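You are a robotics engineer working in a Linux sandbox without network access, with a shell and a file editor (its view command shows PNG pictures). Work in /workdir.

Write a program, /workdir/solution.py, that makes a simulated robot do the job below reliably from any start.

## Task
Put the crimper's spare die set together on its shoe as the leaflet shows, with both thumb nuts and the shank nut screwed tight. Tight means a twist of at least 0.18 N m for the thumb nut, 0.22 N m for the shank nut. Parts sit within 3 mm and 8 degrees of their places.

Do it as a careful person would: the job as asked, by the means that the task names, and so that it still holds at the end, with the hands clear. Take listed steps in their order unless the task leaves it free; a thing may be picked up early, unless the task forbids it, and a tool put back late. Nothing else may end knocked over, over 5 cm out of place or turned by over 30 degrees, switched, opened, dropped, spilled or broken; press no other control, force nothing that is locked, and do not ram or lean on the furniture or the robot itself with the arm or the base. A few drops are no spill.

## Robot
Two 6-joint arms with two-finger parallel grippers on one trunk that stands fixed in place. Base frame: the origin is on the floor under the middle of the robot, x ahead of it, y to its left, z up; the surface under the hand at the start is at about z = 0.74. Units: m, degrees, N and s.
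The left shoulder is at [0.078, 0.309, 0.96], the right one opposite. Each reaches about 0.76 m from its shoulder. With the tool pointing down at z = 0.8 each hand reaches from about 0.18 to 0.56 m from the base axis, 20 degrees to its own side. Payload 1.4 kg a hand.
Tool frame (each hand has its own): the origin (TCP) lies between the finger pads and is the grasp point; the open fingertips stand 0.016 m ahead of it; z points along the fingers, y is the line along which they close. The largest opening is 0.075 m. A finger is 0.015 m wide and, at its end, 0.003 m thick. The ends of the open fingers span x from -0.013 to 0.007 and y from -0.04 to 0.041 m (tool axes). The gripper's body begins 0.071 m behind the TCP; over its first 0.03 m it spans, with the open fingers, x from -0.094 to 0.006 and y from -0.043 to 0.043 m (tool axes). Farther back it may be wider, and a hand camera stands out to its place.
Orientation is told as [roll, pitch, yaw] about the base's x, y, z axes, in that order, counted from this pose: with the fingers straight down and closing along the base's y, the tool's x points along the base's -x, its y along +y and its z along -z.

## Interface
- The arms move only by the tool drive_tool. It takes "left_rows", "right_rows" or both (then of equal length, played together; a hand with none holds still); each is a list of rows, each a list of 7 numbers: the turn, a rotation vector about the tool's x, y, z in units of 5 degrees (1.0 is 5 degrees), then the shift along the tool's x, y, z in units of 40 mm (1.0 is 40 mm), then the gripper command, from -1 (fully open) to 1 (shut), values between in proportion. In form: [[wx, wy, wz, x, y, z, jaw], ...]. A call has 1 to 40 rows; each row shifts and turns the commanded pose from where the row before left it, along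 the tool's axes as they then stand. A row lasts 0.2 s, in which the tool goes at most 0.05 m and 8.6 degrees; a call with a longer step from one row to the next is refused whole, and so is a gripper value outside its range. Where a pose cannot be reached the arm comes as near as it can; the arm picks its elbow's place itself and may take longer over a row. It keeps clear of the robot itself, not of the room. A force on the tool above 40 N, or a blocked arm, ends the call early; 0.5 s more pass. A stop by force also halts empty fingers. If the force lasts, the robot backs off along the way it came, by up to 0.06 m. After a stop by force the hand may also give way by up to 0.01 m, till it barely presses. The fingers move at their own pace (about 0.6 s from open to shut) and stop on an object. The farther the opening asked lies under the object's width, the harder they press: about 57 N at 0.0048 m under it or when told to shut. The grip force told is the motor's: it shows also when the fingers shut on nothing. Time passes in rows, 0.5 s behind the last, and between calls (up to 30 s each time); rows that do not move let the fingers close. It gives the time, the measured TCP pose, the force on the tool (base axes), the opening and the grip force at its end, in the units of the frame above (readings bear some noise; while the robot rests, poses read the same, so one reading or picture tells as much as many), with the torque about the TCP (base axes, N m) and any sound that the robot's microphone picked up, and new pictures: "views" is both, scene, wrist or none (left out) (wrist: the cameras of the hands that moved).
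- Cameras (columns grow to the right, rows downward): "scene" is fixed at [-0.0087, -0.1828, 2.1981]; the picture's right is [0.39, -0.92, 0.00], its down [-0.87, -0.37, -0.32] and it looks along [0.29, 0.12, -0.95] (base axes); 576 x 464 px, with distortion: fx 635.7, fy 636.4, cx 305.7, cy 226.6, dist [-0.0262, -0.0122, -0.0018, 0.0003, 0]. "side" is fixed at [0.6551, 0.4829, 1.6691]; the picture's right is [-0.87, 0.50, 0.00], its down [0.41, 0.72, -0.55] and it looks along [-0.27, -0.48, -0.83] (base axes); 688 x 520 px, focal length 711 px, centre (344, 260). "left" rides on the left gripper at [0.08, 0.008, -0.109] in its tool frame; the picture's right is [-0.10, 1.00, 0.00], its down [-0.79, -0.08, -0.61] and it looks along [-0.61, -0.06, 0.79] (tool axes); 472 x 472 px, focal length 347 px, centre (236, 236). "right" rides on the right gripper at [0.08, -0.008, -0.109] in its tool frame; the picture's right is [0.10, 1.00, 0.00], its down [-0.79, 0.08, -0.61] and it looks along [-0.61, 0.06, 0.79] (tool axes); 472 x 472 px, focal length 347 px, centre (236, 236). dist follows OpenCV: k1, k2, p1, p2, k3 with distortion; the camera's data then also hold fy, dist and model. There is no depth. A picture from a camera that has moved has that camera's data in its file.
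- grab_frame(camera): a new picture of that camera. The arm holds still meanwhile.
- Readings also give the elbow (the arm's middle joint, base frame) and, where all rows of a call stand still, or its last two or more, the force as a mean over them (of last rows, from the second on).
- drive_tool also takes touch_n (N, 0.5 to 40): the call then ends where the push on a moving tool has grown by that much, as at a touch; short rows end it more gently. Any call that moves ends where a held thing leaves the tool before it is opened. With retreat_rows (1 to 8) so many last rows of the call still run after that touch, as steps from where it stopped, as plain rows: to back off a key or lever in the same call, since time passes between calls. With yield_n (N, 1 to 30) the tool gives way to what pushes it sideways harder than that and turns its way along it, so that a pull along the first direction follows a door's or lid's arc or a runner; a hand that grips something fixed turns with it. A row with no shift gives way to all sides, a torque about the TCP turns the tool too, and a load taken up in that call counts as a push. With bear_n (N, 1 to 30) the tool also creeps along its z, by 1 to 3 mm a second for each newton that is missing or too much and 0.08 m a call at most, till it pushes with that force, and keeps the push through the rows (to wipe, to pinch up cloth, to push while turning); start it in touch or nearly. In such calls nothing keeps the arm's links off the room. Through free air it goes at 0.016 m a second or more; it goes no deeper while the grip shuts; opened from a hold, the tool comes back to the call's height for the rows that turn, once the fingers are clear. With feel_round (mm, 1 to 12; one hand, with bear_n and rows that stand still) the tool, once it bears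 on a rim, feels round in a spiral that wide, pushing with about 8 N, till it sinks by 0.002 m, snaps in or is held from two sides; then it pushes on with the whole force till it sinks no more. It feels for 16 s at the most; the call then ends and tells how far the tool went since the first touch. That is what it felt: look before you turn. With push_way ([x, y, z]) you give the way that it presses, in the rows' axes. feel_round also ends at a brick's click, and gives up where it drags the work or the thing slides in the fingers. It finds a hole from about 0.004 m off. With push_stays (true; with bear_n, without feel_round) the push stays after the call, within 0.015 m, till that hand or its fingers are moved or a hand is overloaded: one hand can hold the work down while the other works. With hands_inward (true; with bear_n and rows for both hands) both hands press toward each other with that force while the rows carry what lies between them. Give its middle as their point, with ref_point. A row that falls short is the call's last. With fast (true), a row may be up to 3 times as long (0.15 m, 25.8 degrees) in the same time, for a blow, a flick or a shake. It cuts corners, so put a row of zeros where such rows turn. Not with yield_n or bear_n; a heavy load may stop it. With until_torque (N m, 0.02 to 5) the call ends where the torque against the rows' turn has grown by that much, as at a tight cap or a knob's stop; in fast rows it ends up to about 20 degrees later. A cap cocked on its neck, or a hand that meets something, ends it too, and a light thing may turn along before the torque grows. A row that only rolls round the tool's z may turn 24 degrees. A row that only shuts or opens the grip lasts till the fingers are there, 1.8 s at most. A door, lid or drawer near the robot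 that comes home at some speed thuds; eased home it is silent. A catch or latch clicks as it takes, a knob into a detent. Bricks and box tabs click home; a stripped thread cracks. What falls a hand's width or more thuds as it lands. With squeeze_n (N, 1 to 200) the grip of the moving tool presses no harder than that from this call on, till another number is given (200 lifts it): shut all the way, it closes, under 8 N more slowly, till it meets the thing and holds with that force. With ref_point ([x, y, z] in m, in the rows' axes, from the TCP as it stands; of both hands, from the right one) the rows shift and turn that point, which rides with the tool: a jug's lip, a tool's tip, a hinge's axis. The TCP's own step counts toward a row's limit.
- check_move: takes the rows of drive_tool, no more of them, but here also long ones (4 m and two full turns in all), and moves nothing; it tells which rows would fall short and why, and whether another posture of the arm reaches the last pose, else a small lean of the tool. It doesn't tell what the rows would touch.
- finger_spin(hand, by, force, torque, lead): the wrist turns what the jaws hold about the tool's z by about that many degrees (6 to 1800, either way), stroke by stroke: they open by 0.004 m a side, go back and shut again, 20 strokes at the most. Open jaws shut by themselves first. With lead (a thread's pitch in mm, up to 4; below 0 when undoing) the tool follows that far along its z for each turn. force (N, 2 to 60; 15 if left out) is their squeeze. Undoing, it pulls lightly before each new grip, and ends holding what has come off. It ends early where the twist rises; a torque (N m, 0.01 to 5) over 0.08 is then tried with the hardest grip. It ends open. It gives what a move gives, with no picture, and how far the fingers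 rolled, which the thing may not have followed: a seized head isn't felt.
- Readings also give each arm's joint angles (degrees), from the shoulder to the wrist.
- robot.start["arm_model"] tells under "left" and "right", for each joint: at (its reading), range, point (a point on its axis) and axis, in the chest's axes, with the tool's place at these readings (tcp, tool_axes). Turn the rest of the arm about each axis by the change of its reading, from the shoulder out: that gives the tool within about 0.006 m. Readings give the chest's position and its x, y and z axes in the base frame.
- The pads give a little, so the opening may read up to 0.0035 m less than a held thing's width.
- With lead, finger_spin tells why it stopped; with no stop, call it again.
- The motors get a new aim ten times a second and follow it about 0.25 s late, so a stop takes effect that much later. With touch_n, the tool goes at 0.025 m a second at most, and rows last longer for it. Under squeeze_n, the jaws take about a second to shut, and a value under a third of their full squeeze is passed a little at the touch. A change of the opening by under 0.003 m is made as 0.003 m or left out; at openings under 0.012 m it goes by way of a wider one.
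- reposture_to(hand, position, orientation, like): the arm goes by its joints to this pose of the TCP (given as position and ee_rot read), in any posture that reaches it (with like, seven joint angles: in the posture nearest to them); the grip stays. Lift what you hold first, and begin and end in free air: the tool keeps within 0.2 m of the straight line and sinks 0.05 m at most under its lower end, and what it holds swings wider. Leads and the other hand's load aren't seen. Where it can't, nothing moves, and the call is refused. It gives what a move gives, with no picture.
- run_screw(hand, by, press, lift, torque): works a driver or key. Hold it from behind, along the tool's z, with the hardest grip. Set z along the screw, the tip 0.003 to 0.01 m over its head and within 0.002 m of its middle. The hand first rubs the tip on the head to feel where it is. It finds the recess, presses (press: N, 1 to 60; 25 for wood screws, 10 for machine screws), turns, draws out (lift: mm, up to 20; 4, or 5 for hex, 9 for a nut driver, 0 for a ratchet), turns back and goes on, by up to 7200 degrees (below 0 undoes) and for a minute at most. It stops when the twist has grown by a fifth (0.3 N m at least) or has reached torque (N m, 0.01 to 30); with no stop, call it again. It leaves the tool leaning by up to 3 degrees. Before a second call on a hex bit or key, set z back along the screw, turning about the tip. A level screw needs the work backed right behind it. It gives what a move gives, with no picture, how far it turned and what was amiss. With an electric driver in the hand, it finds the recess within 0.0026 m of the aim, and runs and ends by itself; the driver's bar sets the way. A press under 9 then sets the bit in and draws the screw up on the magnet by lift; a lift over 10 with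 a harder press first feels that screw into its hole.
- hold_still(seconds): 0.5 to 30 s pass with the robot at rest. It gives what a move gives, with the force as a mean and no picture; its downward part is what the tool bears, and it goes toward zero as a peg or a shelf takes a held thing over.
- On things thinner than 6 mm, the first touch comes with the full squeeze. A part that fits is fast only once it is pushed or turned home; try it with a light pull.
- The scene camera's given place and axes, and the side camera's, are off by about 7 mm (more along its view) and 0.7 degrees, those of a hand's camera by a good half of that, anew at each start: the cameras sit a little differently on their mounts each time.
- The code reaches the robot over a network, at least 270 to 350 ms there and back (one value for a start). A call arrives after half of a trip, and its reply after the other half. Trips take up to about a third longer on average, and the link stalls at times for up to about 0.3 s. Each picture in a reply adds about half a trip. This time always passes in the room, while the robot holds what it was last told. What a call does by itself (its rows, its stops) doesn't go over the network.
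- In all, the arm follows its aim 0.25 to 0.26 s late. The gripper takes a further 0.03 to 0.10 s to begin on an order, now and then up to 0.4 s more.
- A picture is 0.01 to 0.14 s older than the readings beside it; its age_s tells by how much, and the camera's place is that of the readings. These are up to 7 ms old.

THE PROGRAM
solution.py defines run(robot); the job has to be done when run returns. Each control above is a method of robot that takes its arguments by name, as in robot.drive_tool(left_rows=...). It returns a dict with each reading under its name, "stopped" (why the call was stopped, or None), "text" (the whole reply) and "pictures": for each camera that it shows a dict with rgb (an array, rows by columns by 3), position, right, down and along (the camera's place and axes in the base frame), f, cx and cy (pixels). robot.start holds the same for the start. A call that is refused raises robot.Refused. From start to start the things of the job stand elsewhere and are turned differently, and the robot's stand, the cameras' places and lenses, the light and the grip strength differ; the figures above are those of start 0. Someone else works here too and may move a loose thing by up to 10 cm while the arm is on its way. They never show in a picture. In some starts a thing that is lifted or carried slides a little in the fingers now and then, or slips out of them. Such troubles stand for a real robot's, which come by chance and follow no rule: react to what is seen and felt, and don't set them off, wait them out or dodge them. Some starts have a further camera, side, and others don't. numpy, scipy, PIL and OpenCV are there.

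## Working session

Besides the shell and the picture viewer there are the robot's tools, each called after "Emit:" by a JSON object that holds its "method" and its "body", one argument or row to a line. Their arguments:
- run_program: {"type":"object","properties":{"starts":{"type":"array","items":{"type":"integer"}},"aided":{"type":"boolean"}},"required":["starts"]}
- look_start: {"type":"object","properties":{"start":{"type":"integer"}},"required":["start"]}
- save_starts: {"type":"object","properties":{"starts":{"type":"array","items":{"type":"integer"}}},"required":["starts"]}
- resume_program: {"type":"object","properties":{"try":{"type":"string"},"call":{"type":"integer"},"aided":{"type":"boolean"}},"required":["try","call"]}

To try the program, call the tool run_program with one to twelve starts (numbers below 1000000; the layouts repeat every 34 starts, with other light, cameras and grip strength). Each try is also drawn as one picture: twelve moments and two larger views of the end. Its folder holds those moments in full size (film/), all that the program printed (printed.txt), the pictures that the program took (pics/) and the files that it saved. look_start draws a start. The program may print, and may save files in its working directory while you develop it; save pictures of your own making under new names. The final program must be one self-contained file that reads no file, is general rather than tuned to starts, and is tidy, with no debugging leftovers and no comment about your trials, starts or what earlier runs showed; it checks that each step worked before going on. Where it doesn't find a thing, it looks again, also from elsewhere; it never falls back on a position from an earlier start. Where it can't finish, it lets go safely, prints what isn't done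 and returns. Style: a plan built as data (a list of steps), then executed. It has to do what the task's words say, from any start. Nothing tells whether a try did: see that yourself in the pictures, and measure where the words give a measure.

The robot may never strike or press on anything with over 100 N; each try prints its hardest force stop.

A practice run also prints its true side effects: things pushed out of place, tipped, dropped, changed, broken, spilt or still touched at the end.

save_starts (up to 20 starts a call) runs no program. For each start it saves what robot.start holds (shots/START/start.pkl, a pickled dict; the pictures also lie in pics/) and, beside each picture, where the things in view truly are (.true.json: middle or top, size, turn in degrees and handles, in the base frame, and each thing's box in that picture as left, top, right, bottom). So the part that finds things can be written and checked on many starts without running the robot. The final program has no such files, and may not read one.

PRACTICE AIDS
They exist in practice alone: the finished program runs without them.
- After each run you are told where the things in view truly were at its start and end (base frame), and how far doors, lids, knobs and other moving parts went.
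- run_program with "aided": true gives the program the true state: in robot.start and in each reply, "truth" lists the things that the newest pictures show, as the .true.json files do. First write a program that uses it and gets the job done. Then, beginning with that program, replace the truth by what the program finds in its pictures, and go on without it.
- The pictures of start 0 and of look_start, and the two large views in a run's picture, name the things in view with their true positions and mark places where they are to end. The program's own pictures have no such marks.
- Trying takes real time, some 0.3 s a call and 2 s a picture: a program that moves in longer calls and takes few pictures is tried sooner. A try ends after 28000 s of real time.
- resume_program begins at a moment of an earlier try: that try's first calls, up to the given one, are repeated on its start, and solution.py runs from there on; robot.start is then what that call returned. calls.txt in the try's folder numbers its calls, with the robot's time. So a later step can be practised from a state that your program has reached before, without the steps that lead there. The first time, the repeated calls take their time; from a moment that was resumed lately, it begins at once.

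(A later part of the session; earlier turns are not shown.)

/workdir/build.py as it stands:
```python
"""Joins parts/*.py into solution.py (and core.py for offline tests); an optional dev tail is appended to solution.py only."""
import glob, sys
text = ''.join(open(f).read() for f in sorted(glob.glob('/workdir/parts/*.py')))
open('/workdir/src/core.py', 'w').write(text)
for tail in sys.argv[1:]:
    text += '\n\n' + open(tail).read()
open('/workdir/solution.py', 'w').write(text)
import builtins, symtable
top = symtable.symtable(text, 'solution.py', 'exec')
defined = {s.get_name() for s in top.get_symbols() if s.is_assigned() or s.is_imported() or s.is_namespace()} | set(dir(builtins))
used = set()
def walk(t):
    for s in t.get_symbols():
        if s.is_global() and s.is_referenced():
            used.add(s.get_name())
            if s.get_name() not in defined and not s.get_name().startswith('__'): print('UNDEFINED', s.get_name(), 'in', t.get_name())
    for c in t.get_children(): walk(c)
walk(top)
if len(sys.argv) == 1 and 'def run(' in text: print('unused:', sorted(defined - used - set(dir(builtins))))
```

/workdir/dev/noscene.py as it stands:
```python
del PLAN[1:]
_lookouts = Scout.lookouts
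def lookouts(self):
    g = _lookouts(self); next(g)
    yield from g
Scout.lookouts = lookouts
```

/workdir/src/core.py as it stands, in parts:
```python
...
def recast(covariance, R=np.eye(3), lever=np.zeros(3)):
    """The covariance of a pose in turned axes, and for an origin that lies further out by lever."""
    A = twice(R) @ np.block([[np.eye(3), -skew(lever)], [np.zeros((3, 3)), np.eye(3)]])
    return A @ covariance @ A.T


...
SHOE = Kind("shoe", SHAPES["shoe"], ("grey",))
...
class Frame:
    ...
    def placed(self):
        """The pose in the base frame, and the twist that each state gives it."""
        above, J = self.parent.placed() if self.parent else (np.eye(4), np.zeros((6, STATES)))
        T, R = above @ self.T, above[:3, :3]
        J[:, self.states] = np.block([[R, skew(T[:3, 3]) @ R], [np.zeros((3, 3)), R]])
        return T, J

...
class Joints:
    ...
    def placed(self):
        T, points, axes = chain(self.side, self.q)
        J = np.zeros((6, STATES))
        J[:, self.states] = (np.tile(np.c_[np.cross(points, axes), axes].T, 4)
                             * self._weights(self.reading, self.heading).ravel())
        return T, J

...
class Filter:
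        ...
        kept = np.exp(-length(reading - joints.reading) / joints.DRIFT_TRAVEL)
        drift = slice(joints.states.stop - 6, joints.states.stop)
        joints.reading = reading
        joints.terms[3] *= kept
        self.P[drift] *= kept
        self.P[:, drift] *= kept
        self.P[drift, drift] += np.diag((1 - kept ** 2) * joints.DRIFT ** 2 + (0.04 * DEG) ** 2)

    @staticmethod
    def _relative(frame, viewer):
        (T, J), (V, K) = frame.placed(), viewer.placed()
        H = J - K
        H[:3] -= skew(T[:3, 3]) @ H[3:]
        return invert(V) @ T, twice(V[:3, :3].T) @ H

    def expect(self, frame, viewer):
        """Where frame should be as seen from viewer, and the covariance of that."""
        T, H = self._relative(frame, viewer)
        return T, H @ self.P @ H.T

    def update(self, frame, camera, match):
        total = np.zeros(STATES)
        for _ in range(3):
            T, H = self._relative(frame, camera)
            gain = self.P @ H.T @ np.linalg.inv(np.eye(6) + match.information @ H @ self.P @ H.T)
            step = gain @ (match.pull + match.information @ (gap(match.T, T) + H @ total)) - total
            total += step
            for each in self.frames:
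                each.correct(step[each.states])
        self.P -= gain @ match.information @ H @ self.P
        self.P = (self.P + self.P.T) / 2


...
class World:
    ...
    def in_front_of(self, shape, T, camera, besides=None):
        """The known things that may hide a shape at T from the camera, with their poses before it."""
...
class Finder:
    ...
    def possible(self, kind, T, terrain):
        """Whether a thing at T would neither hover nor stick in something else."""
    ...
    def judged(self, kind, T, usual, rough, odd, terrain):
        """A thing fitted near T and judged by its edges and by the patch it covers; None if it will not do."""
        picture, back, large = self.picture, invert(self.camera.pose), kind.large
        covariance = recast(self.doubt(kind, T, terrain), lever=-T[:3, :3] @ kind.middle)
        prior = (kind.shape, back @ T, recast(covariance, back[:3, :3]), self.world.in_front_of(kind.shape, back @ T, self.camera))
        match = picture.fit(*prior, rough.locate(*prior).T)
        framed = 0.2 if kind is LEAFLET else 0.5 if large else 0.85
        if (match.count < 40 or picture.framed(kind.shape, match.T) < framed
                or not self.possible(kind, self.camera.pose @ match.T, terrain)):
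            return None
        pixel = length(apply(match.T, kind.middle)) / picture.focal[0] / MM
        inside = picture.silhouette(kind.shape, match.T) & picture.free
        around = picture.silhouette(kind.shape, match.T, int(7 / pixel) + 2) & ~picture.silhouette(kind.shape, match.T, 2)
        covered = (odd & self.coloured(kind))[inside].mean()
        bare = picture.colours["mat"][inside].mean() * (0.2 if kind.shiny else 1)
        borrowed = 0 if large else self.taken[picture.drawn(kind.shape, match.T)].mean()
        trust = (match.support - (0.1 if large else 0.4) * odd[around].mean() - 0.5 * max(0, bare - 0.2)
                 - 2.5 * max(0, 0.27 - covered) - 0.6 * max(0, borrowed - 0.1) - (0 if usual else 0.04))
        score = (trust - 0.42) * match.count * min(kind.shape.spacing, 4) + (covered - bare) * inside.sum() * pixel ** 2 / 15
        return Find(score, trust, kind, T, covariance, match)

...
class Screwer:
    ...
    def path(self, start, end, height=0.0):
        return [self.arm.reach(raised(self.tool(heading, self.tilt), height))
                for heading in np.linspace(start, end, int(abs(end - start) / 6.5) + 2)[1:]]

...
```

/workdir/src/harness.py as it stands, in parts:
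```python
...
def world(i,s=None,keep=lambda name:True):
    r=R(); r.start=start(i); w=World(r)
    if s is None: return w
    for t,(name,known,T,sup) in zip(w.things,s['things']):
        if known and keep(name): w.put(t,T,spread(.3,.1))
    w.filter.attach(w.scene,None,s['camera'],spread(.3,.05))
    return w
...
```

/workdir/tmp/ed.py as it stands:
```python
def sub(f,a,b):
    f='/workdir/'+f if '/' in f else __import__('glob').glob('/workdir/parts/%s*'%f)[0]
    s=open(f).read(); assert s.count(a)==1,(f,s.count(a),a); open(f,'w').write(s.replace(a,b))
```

```bash
cd /workdir && python - <<'EOF'
import sys; sys.path.insert(0,'tmp')
from ed import sub
sub('40','''    @staticmethod
    def _relative(frame, viewer):
        (T, J), (V, K) = frame.placed(), viewer.placed()
        H = J - K
''','''    @staticmethod
    def _relative(T, J, viewer):
        V, K = viewer.placed()
        H = J - K
''')
sub('40','''        T, H = self._relative(frame, viewer)
        return T, H @ self.P @ H.T
''','''        T, H = self._relative(*frame.placed(), viewer)
        return T, H @ self.P @ H.T

    def haze(self, T, viewer):
        """The covariance with which viewer sees an exact pose of the base frame."""
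        H = self._relative(T, 0.0, viewer)[1]
        return H @ self.P @ H.T
''')
sub('40','T, H = self._relative(frame, camera)','T, H = self._relative(*frame.placed(), camera)')
sub('65','''        prior = (kind.shape, back @ T, recast(covariance, back[:3, :3]), self.world.in_front_of(kind.shape, back @ T, self.camera))
''','''        doubt = recast(covariance, back[:3, :3]) + (self.world.filter.haze(T, self.camera) if kind is SHOE else 0.0)
        prior = (kind.shape, back @ T, doubt, self.world.in_front_of(kind.shape, back @ T, self.camera))
''')
sub('65','''                or not self.possible(kind, self.camera.pose @ match.T, terrain)):''','''                or kind is not SHOE and not self.possible(kind, self.camera.pose @ match.T, terrain)):''')
EOF
grep -n "_relative" parts/*.py; python build.py dev/hooks.py dev/noscene.py; python tmp/fb.py 038
```

```text
parts/40_estimate.py:111:    def _relative(T, J, viewer):
parts/40_estimate.py:119:        T, H = self._relative(*frame.placed(), viewer)
parts/40_estimate.py:124:        H = self._relative(T, 0.0, viewer)[1]
parts/40_estimate.py:130:            T, H = self._relative(*frame.placed(), camera)
start193 0 cal 1 6s shoe 0.69/0.70, leaflet 0.90/0.90, carton 0.01/0.17, carton -0.08/0.14, carton 0.03/0.14, carton 0.25/0.35, carton 0.01/0.17, carton -0.06/0.14, carton 0.03/0.14, carton 0.24/0.34, rest 0.16/0.23, rest 0.08/0.17, rest 0.07/0.14, rest 0.14/0.22 shoe [0.481 0.014 0.74 ] leaflet rel [ 15. 152.] yaw 4
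start193 1 cal 1 10s shoe 0.71/0.71, leaflet 0.71/0.73, board 0.85/0.86, carton -0.10/0.30, board 0.18/0.85, carton -0.53/0.21, board 0.18/0.86, carton -0.39/0.67, carton -0.10/0.30, carton 0.10/0.48, carton 0.10/0.49, carton -0.08/0.35, carton -0.25/0.18, carton -0.39/0.32, carton -0.08/0.21, carton -0.39/0.67, carton -0.13/0.20, rest 0.75/0.75 shoe [0.483 0.012 0.74 ] leaflet rel [ 14. 150.] yaw 4
start193 2 cal 1 7s shoe 0.75/0.75, leaflet 0.81/0.81, holder 0.73/0.74, carton -0.54/0.18, board 0.35/0.81, carton 0.24/0.28, carton 0.06/0.51, board 0.17/0.57, carton 0.18/0.67, carton 0.18/0.67, carton -0.07/0.43, carton 0.03/0.41, carton -0.54/0.18, carton 0.24/0.28, carton 0.06/0.51, board 0.17/0.57, carton 0.18/0.66, carton -0.12/0.37, rest 0.41/0.46, rest 0.85/0.85 shoe [0.481 0.025 0.74 ] leaflet rel [ 16. 152.] yaw 5
start193 3 cal 1 7s shoe 0.76/0.76, leaflet 0.55/0.57, holder 0.87/0.88, carton 0.08/0.22, carton -0.04/0.34, carton -0.36/0.36, carton 0.09/0.18, carton 0.34/0.43, carton -0.22/0.25, carton -0.46/0.30, carton 0.10/0.19, carton -0.04/0.34, carton -0.36/0.36, carton 0.07/0.17, carton 0.10/0.19, carton -0.13/0.51, carton -0.02/0.50, carton -0.43/0.34, rest 0.28/0.31, rest 0.78/0.78 shoe [0.485 0.028 0.74 ] leaflet rel [ 15. 149.] yaw 4
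start197 0 cal 1 7s shoe 0.67/0.68, leaflet 0.89/0.89, holder 0.88/0.89, carton 0.22/0.33, carton -0.12/0.12, carton 0.16/0.20, carton 0.22/0.33, carton -0.05/0.20, carton -0.16/0.46, carton 0.15/0.20, rest 0.06/0.14, rest -0.15/0.34, rest 0.25/0.29 shoe [ 0.485 -0.028  0.74 ] leaflet rel [ -1. 158.] yaw -0
start197 1 cal 1 7s shoe 0.70/0.71, leaflet 0.74/0.76, board 0.86/0.86, carton -0.30/0.30, carton -0.21/0.32, carton 0.05/0.17, carton -0.43/0.23, carton 0.26/0.58, carton -0.33/0.49, carton -0.04/0.14, carton -0.31/0.29, carton -0.25/0.29, carton -0.02/0.17, carton 0.00/0.44, carton -0.51/0.15, carton 0.25/0.58, carton -0.19/0.56, carton -0.03/0.15, punch plate -0.29/0.39, rest 0.16/0.23, rest 0.16/0.23, rest 0.57/0.57, rest 0.25/0.30 shoe [ 0.487 -0.035  0.74 ] leaflet rel [ -0. 157.] yaw -0
start197 2 cal 1 9s shoe 0.64/0.64, leaflet 0.82/0.82, carton 0.24/0.32, carton 0.01/0.15, carton 0.23/0.29, carton 0.07/0.27, carton 0.20/0.28, carton -0.48/0.20, carton 0.19/0.26, carton 0.01/0.15, carton 0.19/0.26, carton 0.07/0.27, carton 0.20/0.28, carton -0.51/0.16, rest 0.06/0.15, rest 0.22/0.29, rest 0.14/0.22, rest 0.02/0.16, rest 0.20/0.24, rest 0.07/0.14 shoe [ 0.472 -0.018  0.74 ] leaflet rel [  1. 155.] yaw 0
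start197 3 cal 1 7s shoe 0.64/0.64, leaflet 0.77/0.80, holder 0.78/0.79, carton -0.30/0.44, board -0.66/0.17, board -0.44/0.42, carton -0.55/0.12, carton -0.12/0.40, carton -0.41/0.50, carton 0.05/0.30, carton 0.01/0.43, carton -0.30/0.44, board -0.56/0.27, board -0.44/0.42, carton -0.55/0.12, carton -0.12/0.40, carton -0.42/0.50, carton 0.05/0.30, carton -0.13/0.40, carton 0.02/0.44, carton -0.02/0.39, rest 0.70/0.71 shoe [ 0.476 -0.04   0.74 ] leaflet rel [  0. 155.] yaw 0
_start22 0 cal 1 6s shoe 0.71/0.72, leaflet 0.86/0.87, carton 0.17/0.25, carton 0.15/0.24, board 0.80/0.81, carton -0.28/0.30, carton 0.13/0.28, carton -0.37/0.25, carton -0.14/0.30, carton -0.20/0.40, carton 0.18/0.31, carton 0.15/0.25, carton 0.15/0.25, carton -0.28/0.30, carton 0.14/0.28, carton -0.37/0.25, carton -0.14/0.30, carton -0.20/0.38, carton 0.27/0.36, punch plate 0.76/0.77, rest 0.21/0.26, rest 0.15/0.20, rest 0.01/0.47, rest -0.33/0.32 shoe [0.531 0.072 0.74 ] leaflet rel [ 63. 157.] yaw 2
_start22 1 cal 1 6s shoe 0.71/0.73, leaflet 0.89/0.91, board 0.79/0.79, carton -0.13/0.39, carton -0.44/0.23, carton -0.08/0.43, carton -0.15/0.38, carton -0.13/0.39, carton -0.56/0.12, carton -0.18/0.31, punch plate 0.73/0.75, rest 0.19/0.25, rest -0.39/0.28, rest -0.39/0.26, rest 0.16/0.21 shoe [0.533 0.064 0.74 ] leaflet rel [ 63. 156.] yaw 2
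_start22 2 cal 1 6s shoe 0.69/0.70, board 0.91/0.91, carton -0.07/0.26, carton -0.09/0.21, carton -0.07/0.26, punch plate 0.74/0.75, rest -0.40/0.31, rest 0.35/0.37 shoe [0.53  0.086 0.74 ]
_start22 3 cal 1 6s shoe 0.71/0.72, leaflet 0.65/0.67, board 0.85/0.85, holder 0.80/0.82, carton -0.09/0.23, carton -0.23/0.29, carton -0.02/0.60, carton 0.28/0.39, carton 0.15/0.39, carton -0.40/0.27, carton -0.04/0.37, carton 0.23/0.35, carton -0.05/0.24, carton -0.24/0.29, carton 0.28/0.37, carton -0.02/0.60, carton -0.41/0.27, carton 0.03/0.37, carton -0.08/0.32, carton -0.05/0.36, punch plate 0.79/0.81, rest -0.01/0.66, rest -0.25/0.44 shoe [0.539 0.084 0.74 ] leaflet rel [ 64. 157.] yaw 2
8_start5 0 cal 1 6s shoe 0.66/0.66, board 0.61/0.62, board 0.60/0.61, board 0.60/0.60, carton -0.18/0.33, carton 0.03/0.28, holder 0.36/0.39, board 0.61/0.62, carton 0.06/0.15, carton -0.26/0.29, carton 0.05/0.30, rest 0.41/0.45, rest 0.40/0.45 shoe [0.581 0.061 0.74 ]
8_start5 1 cal 1 10s shoe 0.16/0.22, shoe 0.61/0.62, leaflet 0.89/0.91, board 0.64/0.64, holder 0.61/0.61, carton -0.17/0.28, carton 0.14/0.18, carton 0.30/0.32, board 0.64/0.64, holder 0.61/0.61, board 0.63/0.64, board 0.63/0.64, carton 0.17/0.29, carton -0.10/0.15, carton 0.17/0.22, board 0.64/0.64, holder 0.63/0.63, carton -0.18/0.32, carton -0.12/0.35, carton 0.05/0.38, board 0.03/0.69, carton -0.33/0.25, board 0.12/0.19, carton -0.06/0.27, carton 0.01/0.16, carton 0.17/0.23, rest 0.65/0.65 shoe [0.591 0.058 0.74 ] leaflet rel [-83. 103.] yaw 7
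8_start5 2 cal 1 7s shoe 0.72/0.73, leaflet 0.83/0.83, board 0.48/0.51, board 0.85/0.86, carton -0.47/0.27, board 0.02/0.67, carton 0.12/0.38, carton -0.01/0.42, carton 0.03/0.42, carton -0.47/0.27, carton -0.17/0.27, carton -0.03/0.28, punch plate -0.26/0.43, rest 0.27/0.30, rest 0.47/0.49, rest 0.45/0.47, rest 0.35/0.37, rest 0.35/0.37 shoe [0.578 0.08  0.74 ] leaflet rel [-85. 101.] yaw 7
8_start5 3 cal 1 8s shoe 0.30/0.36, shoe 0.33/0.37, shoe 0.69/0.70, leaflet 0.69/0.69, carton 0.61/0.64, holder 0.84/0.85, carton 0.62/0.64, carton -0.13/0.15, holder 0.13/0.17, carton -0.07/0.40, carton 0.62/0.64, carton 0.16/0.29, carton -0.08/0.38, carton -0.21/0.26, carton 0.23/0.30, carton -0.08/0.38, carton 0.62/0.64, carton -0.35/0.44, carton 0.16/0.30, carton -0.15/0.26, carton -0.08/0.38, carton 0.16/0.30, carton -0.21/0.24, board 0.32/0.39, carton 0.26/0.30, punch plate -0.04/0.64, rest 0.62/0.63 shoe [0.582 0.063 0.74 ] leaflet rel [-39. 104.] yaw 7
```

```bash
cd /workdir && python tmp/lf.py > tmp/lf2.txt 2>&1; awk '{print $1, $5, $7}' tmp/lf2.txt | sort -k2 -n | head -5; grep -c "leaflet rel" tmp/lf2.txt; grep -c "MISSING.*\(shoe\|leaflet\|holder\|board\)" tmp/lf2.txt; grep -c "MISSING.*carton" tmp/lf2.txt; grep -c "MISSING.*rest" tmp/lf2.txt;  awk '{print $2}' tmp/lf2.txt | uniq | wc -l; grep -o "^ *[0-9]* *[0-9]* \|leaflet rel .*yaw [-0-9]*" tmp/lf2.txt | paste - - | awk '{printf "%s | ", $0} NR%3==0{print ""}' | sed 's/leaflet rel//g; s/\t//g'
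```

```text
27 0.70 0.70
36 0.72 0.63
103 0.73 0.65
199 0.73 0.66
29 0.73 0.82
72
0
23
14
34
  0  0  [  0. 157.] yaw 0 | 170  0  [  0. 156.] yaw 0 |   1  1  [-24. 150.] yaw 2 | 
103  1  [-27. 149.] yaw 2 | 205  1  [-25. 147.] yaw 2 |  36  2  [ -8. 169.] yaw -0 | 
104  2  [ -8. 166.] yaw 0 | 206  2  [ -8. 169.] yaw 0 |   3  3  [ 26. 157.] yaw 0 | 
 37  3  [ 26. 156.] yaw -0 | 207  3  [ 26. 159.] yaw 0 |   4  4  [-13. 139.] yaw 1 | 
174  4  [-14. 143.] yaw 1 |   5  5  [-86. 103.] yaw 7 | 107  5  [-85. 100.] yaw 7 | 
209  5  [-84.  98.] yaw 7 |   6  6  [ -8. 153.] yaw -3 | 176  6  [ -7. 153.] yaw -3 | 
 41  7  [-40. 100.] yaw 3 | 177  7  [-42.  98.] yaw 2 |   8  8  [  1. 160.] yaw -0 | 
212  8  [  0. 157.] yaw 0 |   9  9  [  5. 156.] yaw -1 |  43  9  [  5. 156.] yaw -1 | 
 44 10  [ -0. 155.] yaw 0 | 180 10  [ -0. 160.] yaw 0 |  45 11  [-19. 161.] yaw -0 | 
181 11  [-18. 160.] yaw -0 |  46 12  [ -0. 155.] yaw 0 | 114 12  [  0. 157.] yaw 0 | 
 13 13  [ -6. 159.] yaw -1 | 183 13  [ -6. 162.] yaw -1 |  48 14  [ -1. 159.] yaw 0 | 
116 14  [  0. 157.] yaw 0 |  49 15  [ 22. 156.] yaw -0 | 185 15  [ 22. 155.] yaw 0 | 
 50 16  [ -0. 155.] yaw -0 | 186 16  [ -0. 157.] yaw 0 |  17 17  [ 32. 153.] yaw -2 | 
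 51 17  [ 33. 148.] yaw -2 |  52 18  [-34. 153.] yaw 2 | 188 18  [-33. 152.] yaw 2 | 
 53 19  [ 14. 159.] yaw -1 | 121 19  [ 14. 157.] yaw -1 |  54 20  [ -1. 161.] yaw 0 | 
190 20  [ -0. 160.] yaw -0 |  21 21  [ -0. 155.] yaw 0 | 123 21  [ -1. 157.] yaw 0 | 
 22 22  [ 64. 154.] yaw 3 | 192 22  [ 63. 156.] yaw 2 |  57 23  [ 15. 150.] yaw 5 | 
193 23  [ 15. 147.] yaw 5 |  58 24  [-28. 151.] yaw 4 | 194 24  [-30. 154.] yaw 4 | 
 59 25  [ -0. 156.] yaw 0 | 127 25  [  0. 155.] yaw 0 |  26 26  [ -0. 155.] yaw -0 | 
 60 26  [  1. 157.] yaw -0 |  27 27  [  0. 154.] yaw 0 | 197 27  [ -2. 157.] yaw 0 | 
 62 28  [  4. 159.] yaw 1 | 198 28  [  3. 160.] yaw 1 |  29 29  [  4. 155.] yaw 1 | 
199 29  [  4. 155.] yaw 1 |  30 30  [-34. 120.] yaw 1 |  64 30  [-33. 121.] yaw 1 | 
 31 31  [ 29. 148.] yaw 2 | 201 31  [ 29. 148.] yaw 2 |  66 32  [  0. 154.] yaw 0 | 
134 32  [  0. 157.] yaw 0 |  33 33  [ 13. 151.] yaw 2 | 203 33  [ 13. 151.] yaw 2 | 
```

Emit:
{"method": "run_program", "body": {
  "starts": [193,197,5,22]
}}

```text
start 193: the program crashed; ended at 218 s after 71 calls; force stops 0; side effects: none; picture: runs/039_start193/film.png
truly, at the start (base frame, m): die block middle [0.461, -0.388, 0.751], turned -23.0 degrees; die clamp middle [0.552, -0.415, 0.745], turned 154.0 degrees; guide pillar middle [0.387, 0.326, 0.794], turned -74.0 degrees; die spring middle [0.383, 0.131, 0.762], turned -47.0 degrees; die clamp middle [0.299, -0.142, 0.745], turned 33.0 degrees; guide pillar middle [0.412, 0.24, 0.794], turned -74.0 degrees; die spring middle [0.511, 0.355, 0.762], turned -47.0 degrees; strip stop pin middle [0.506, 0.139, 0.753], turned 50.0 degrees; punch plate middle [0.339, -0.374, 0.755], turned -72.0 degrees; curling punch middle [0.527,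 0.255, 0.763], turned -49.0 degrees; thumb nut middle [0.346, 0.045, 0.747], turned -61.0 degrees; thumb nut middle [0.359, -0.04, 0.747], turned 51.0 degrees; shank nut middle [0.366, -0.175, 0.765], turned 54.0 degrees; pin holder middle [0.361, 0.272, 0.754], turned -74.0 degrees; die parts board middle [0.422, -0.245, 0.744], turned -90.0 degrees; plate rest middle [0.567, -0.245, 0.747], turned -90.0 degrees
truly, at the end (base frame, m): die block middle [0.461, -0.388, 0.751], turned -23.0 degrees; die clamp middle [0.552, -0.415, 0.745], turned 154.0 degrees; guide pillar middle [0.387, 0.326, 0.794], turned -74.0 degrees; die spring middle [0.383, 0.131, 0.762], turned -47.0 degrees; die clamp middle [0.299, -0.142, 0.745], turned 33.0 degrees; guide pillar middle [0.412, 0.24, 0.794], turned -74.0 degrees; die spring middle [0.511, 0.355, 0.762], turned -47.0 degrees; strip stop pin middle [0.506, 0.139, 0.753], turned 50.0 degrees; punch plate middle [0.339, -0.374, 0.755], turned -72.0 degrees; curling punch middle [0.527, 0.255, 0.763], turned -49.0 degrees; thumb nut middle [0.346, 0.045, 0.747], turned -61.0 degrees; thumb nut middle [0.359, -0.04, 0.747], turned 51.0 degrees; shank nut middle [0.366, -0.175, 0.765], turned 54.0 degrees; pin holder middle [0.361, 0.272, 0.754], turned -74.0 degrees; leaflet middle [0.725, 0.013, 0.873], turned -86.0 degrees
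Traceback (most recent call last):
  File "solution.py", line 2377, in run
    _run(Spy(robot)); _print('cpu %.0f' % (time.process_time() - t))
    ~~~~^^^^^^^^^^^^
  File "solution.py", line 2302, in run
    fitter.persist("making room", fitter.fetch_early)
    ~~~~~~~~~~~~~~^^^^^^^^^^^^^^^^^^^^^^^^^^^^^^^^^^^
  File "solution.py", line 2286, in persist
    if move():
       ~~~~^^
  File "solution.py", line 2237, in fetch_early
    if length(part.middle - world.shoe.middle) < 0.2 and walled_in(world, part, before[part.kind]):
                                                                                ~~~~~~^^^^^^^^^^^
KeyError: Kind(name='spring', shape=<<run_path>.Shape object at 0x7f6118316190>, colours=('yellow',), pinches=(Pinch(centre=(0, 0, 33), axis=array([0., 1., 0.]), width=26, depths=(10, 6), cost=0.0, round=True),), round=True, reversible=True, shiny=False, weight=0.4, topples=((array([0., 1., 0.]), 90),), usual=1)

start 197: the program crashed; ended at 344 s after 121 calls; force stops 0; side effects: none; picture: runs/039_start197/film.png
truly, at the start (base frame, m): die block middle [0.324, -0.391, 0.757], turned -77.0 degrees; die clamp middle [0.562, -0.506, 0.745], turned 75.0 degrees; guide pillar middle [0.51, 0.272, 0.794], turned -111.0 degrees; die spring middle [0.587, 0.038, 0.762], turned 68.0 degrees; die clamp middle [0.383, -0.23, 0.753], turned 113.0 degrees; guide pillar middle [0.479, 0.187, 0.794], turned -111.0 degrees; die spring middle [0.329, -0.022, 0.762], turned -95.0 degrees; strip stop pin middle [0.416, 0.076, 0.753], turned 73.0 degrees; punch plate middle [0.632, -0.342, 0.761], turned -40.0 degrees; curling punch middle [0.684, 0.348, 0.763], turned -121.0 degrees; thumb nut middle [0.358, 0.043, 0.747],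 turned 15.0 degrees; thumb nut middle [0.333, -0.111, 0.747], turned -6.0 degrees; shank nut middle [0.529, -0.157, 0.757], turned -168.0 degrees; pin holder middle [0.457, 0.243, 0.754], turned -111.0 degrees; die parts board middle [0.39, -0.286, 0.744], turned -103.0 degrees; plate rest middle [0.574, -0.295, 0.747], turned -80.0 degrees
truly, at the end (base frame, m): die block middle [0.324, -0.391, 0.757], turned -77.0 degrees; die clamp middle [0.562, -0.506, 0.745], turned 75.0 degrees; guide pillar middle [0.51, 0.272, 0.794], turned -111.0 degrees; die spring middle [0.587, 0.038, 0.762], turned 68.0 degrees; die clamp middle [0.383, -0.23, 0.753], turned 113.0 degrees; guide pillar middle [0.479, 0.187, 0.794], turned -111.0 degrees; die spring middle [0.329, -0.022, 0.762], turned -95.0 degrees; strip stop pin middle [0.416, 0.076, 0.753], turned 73.0 degrees; punch plate middle [0.632, -0.342, 0.761], turned -40.0 degrees; curling punch middle [0.684, 0.348, 0.763], turned -121.0 degrees; thumb nut middle [0.358, 0.043, 0.747], turned 15.0 degrees; thumb nut middle [0.333, -0.111, 0.747], turned -6.0 degrees; shank nut middle [0.529, -0.157, 0.757], turned -168.0 degrees; plate rest middle [0.574, -0.295, 0.747], turned -80.0 degrees; die parts board middle [0.39, -0.286, 0.744], turned -103.0 degrees; leaflet middle [0.733, -0.03, 0.873], turned -90.0 degrees
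Traceback (most recent call last):
  File "solution.py", line 2377, in run
    _run(Spy(robot)); _print('cpu %.0f' % (time.process_time() - t))
    ~~~~^^^^^^^^^^^^
  File "solution.py", line 2302, in run
    fitter.persist("making room", fitter.fetch_early)
    ~~~~~~~~~~~~~~^^^^^^^^^^^^^^^^^^^^^^^^^^^^^^^^^^^
  File "solution.py", line 2286, in persist
    if move():
       ~~~~^^
  File "solution.py", line 2237, in fetch_early
    if length(part.middle - world.shoe.middle) < 0.2 and walled_in(world, part, before[part.kind]):
                                                                                ~~~~~~^^^^^^^^^^^
KeyError: Kind(name='spring', shape=<<run_path>.Shape object at 0x7f5e1a3ea270>, colours=('yellow',), pinches=(Pinch(centre=(0, 0, 33), axis=array([0., 1., 0.]), width=26, depths=(10, 6), cost=0.0, round=True),), round=True, reversible=True, shiny=False, weight=0.4, topples=((array([0., 1., 0.]), 90),), usual=1)

start 5: the program crashed; ended at 236 s after 71 calls; force stops 0; side effects: none; picture: runs/039_start5/film.png
truly, at the start (base frame, m): die block middle [0.512, -0.22, 0.759], turned -19.0 degrees; die clamp middle [0.439, 0.044, 0.745], turned 96.0 degrees; guide pillar middle [0.589, 0.392, 0.794], turned -80.0 degrees; die spring middle [0.501, 0.138, 0.762], turned 82.0 degrees; die clamp middle [0.395, -0.138, 0.75], turned 95.0 degrees; guide pillar middle [0.605, 0.304, 0.794], turned -80.0 degrees; die spring middle [0.446, 0.416, 0.762], turned -10.0 degrees; strip stop pin middle [0.681, 0.42, 0.753], turned 146.0 degrees; punch plate middle [0.69, -0.332, 0.76], turned -62.0 degrees; curling punch middle [0.427, 0.177, 0.763], turned 99.0 degrees; thumb nut middle [0.414, -0.321, 0.747], turned 165.0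 degrees; thumb nut middle [0.716, -0.087, 0.747], turned 178.0 degrees; shank nut middle [0.492, -0.342, 0.757], turned 135.0 degrees; die parts board middle [0.48, -0.175, 0.744], turned -86.0 degrees; pin holder middle [0.558, 0.341, 0.754], turned -80.0 degrees
truly, at the end (base frame, m): die block middle [0.512, -0.22, 0.759], turned -19.0 degrees; die clamp middle [0.439, 0.044, 0.745], turned 96.0 degrees; guide pillar middle [0.589, 0.392, 0.794], turned -80.0 degrees; die spring middle [0.501, 0.138, 0.762], turned 82.0 degrees; die clamp middle [0.395, -0.138, 0.75], turned 95.0 degrees; guide pillar middle [0.605, 0.304, 0.794], turned -80.0 degrees; die spring middle [0.446, 0.416, 0.762], turned -10.0 degrees; strip stop pin middle [0.681, 0.42, 0.753], turned 146.0 degrees; punch plate middle [0.69, -0.332, 0.76], turned -62.0 degrees; curling punch middle [0.427, 0.177, 0.763], turned 99.0 degrees; thumb nut middle [0.414, -0.321, 0.747], turned 165.0 degrees; thumb nut middle [0.716, -0.087, 0.747], turned 178.0 degrees; shank nut middle [0.492, -0.342, 0.757], turned 135.0 degrees; pin holder middle [0.558, 0.341, 0.754], turned -80.0 degrees; leaflet middle [0.775, 0.167, 0.873], turned -83.0 degrees
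Traceback (most recent call last):
  File "solution.py", line 2377, in run
    _run(Spy(robot)); _print('cpu %.0f' % (time.process_time() - t))
    ~~~~^^^^^^^^^^^^
  File "solution.py", line 2302, in run
    fitter.persist("making room", fitter.fetch_early)
    ~~~~~~~~~~~~~~^^^^^^^^^^^^^^^^^^^^^^^^^^^^^^^^^^^
  File "solution.py", line 2286, in persist
    if move():
       ~~~~^^
  File "solution.py", line 2237, in fetch_early
    if length(part.middle - world.shoe.middle) < 0.2 and walled_in(world, part, before[part.kind]):
                                                                                ~~~~~~^^^^^^^^^^^
KeyError: Kind(name='spring', shape=<<run_path>.Shape object at 0x7fb204fea270>, colours=('yellow',), pinches=(Pinch(centre=(0, 0, 33), axis=array([0., 1., 0.]), width=26, depths=(10, 6), cost=0.0, round=True),), round=True, reversible=True, shiny=False, weight=0.4, topples=((array([0., 1., 0.]), 90),), usual=1)

start 22: the program crashed; ended at 149 s after 43 calls; force stops 0; side effects: none; picture: runs/039_start22/film.png
truly, at the start (base frame, m): die block middle [0.416, 0.094, 0.751], turned 3.0 degrees; die clamp middle [0.466, -0.365, 0.745], turned 42.0 degrees; guide pillar middle [0.541, 0.366, 0.794], turned -89.0 degrees; die spring middle [0.398, 0.23, 0.762], turned -70.0 degrees; die clamp middle [0.409, 0.033, 0.745], turned -48.0 degrees; guide pillar middle [0.543, 0.276, 0.794], turned -89.0 degrees; die spring middle [0.452, 0.181, 0.762], turned 137.0 degrees; strip stop pin middle [0.383, 0.372, 0.753], turned -8.0 degrees; punch plate middle [0.623, -0.111, 0.764], turned -84.0 degrees; curling punch middle [0.417, 0.507, 0.763], turned 95.0 degrees; thumb nut middle [0.611, 0.055, 0.747], turned -175.0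 degrees; thumb nut middle [0.448, -0.037, 0.747], turned 40.0 degrees; shank nut middle [0.421, -0.251, 0.765], turned 105.0 degrees; pin holder middle [0.502, 0.32, 0.754], turned -89.0 degrees; die parts board middle [0.472, -0.195, 0.744], turned -90.0 degrees; plate rest middle [0.623, -0.111, 0.747], turned -84.0 degrees
truly, at the end (base frame, m): die block middle [0.416, 0.094, 0.751], turned 3.0 degrees; die clamp middle [0.466, -0.365, 0.745], turned 42.0 degrees; guide pillar middle [0.541, 0.366, 0.794], turned -89.0 degrees; die spring middle [0.398, 0.23, 0.762], turned -70.0 degrees; die clamp middle [0.409, 0.033, 0.745], turned -48.0 degrees; guide pillar middle [0.543, 0.276, 0.794], turned -89.0 degrees; die spring middle [0.452, 0.181, 0.762], turned 137.0 degrees; strip stop pin middle [0.383, 0.372, 0.753], turned -8.0 degrees; punch plate middle [0.623, -0.111, 0.764], turned -84.0 degrees; curling punch middle [0.417, 0.507, 0.763], turned 95.0 degrees; thumb nut middle [0.611, 0.055, 0.747], turned -175.0 degrees; thumb nut middle [0.448, -0.037, 0.747], turned 40.0 degrees; shank nut middle [0.421, -0.251, 0.765], turned 105.0 degrees; pin holder middle [0.502, 0.32, 0.754], turned -89.0 degrees; leaflet middle [0.782, 0.011, 0.873], turned -88.0 degrees
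Traceback (most recent call last):
  File "solution.py", line 2377, in run
    _run(Spy(robot)); _print('cpu %.0f' % (time.process_time() - t))
    ~~~~^^^^^^^^^^^^
  File "solution.py", line 2302, in run
    fitter.persist("making room", fitter.fetch_early)
    ~~~~~~~~~~~~~~^^^^^^^^^^^^^^^^^^^^^^^^^^^^^^^^^^^
  File "solution.py", line 2286, in persist
    if move():
       ~~~~^^
  File "solution.py", line 2237, in fetch_early
    if length(part.middle - world.shoe.middle) < 0.2 and walled_in(world, part, before[part.kind]):
                                                                                ~~~~~~^^^^^^^^^^^
KeyError: Kind(name='spring', shape=<<run_path>.Shape object at 0x7fac5d10e190>, colours=('yellow',), pinches=(Pinch(centre=(0, 0, 33), axis=array([0., 1., 0.]), width=26, depths=(10, 6), cost=0.0, round=True),), round=True, reversible=True, shiny=False, weight=0.4, topples=((array([0., 1., 0.]), 90),), usual=1)
```

```bash
cd /workdir && cp -r parts tmp/parts_040 && python build.py dev/hooks.py
```

```text
(no output)
```

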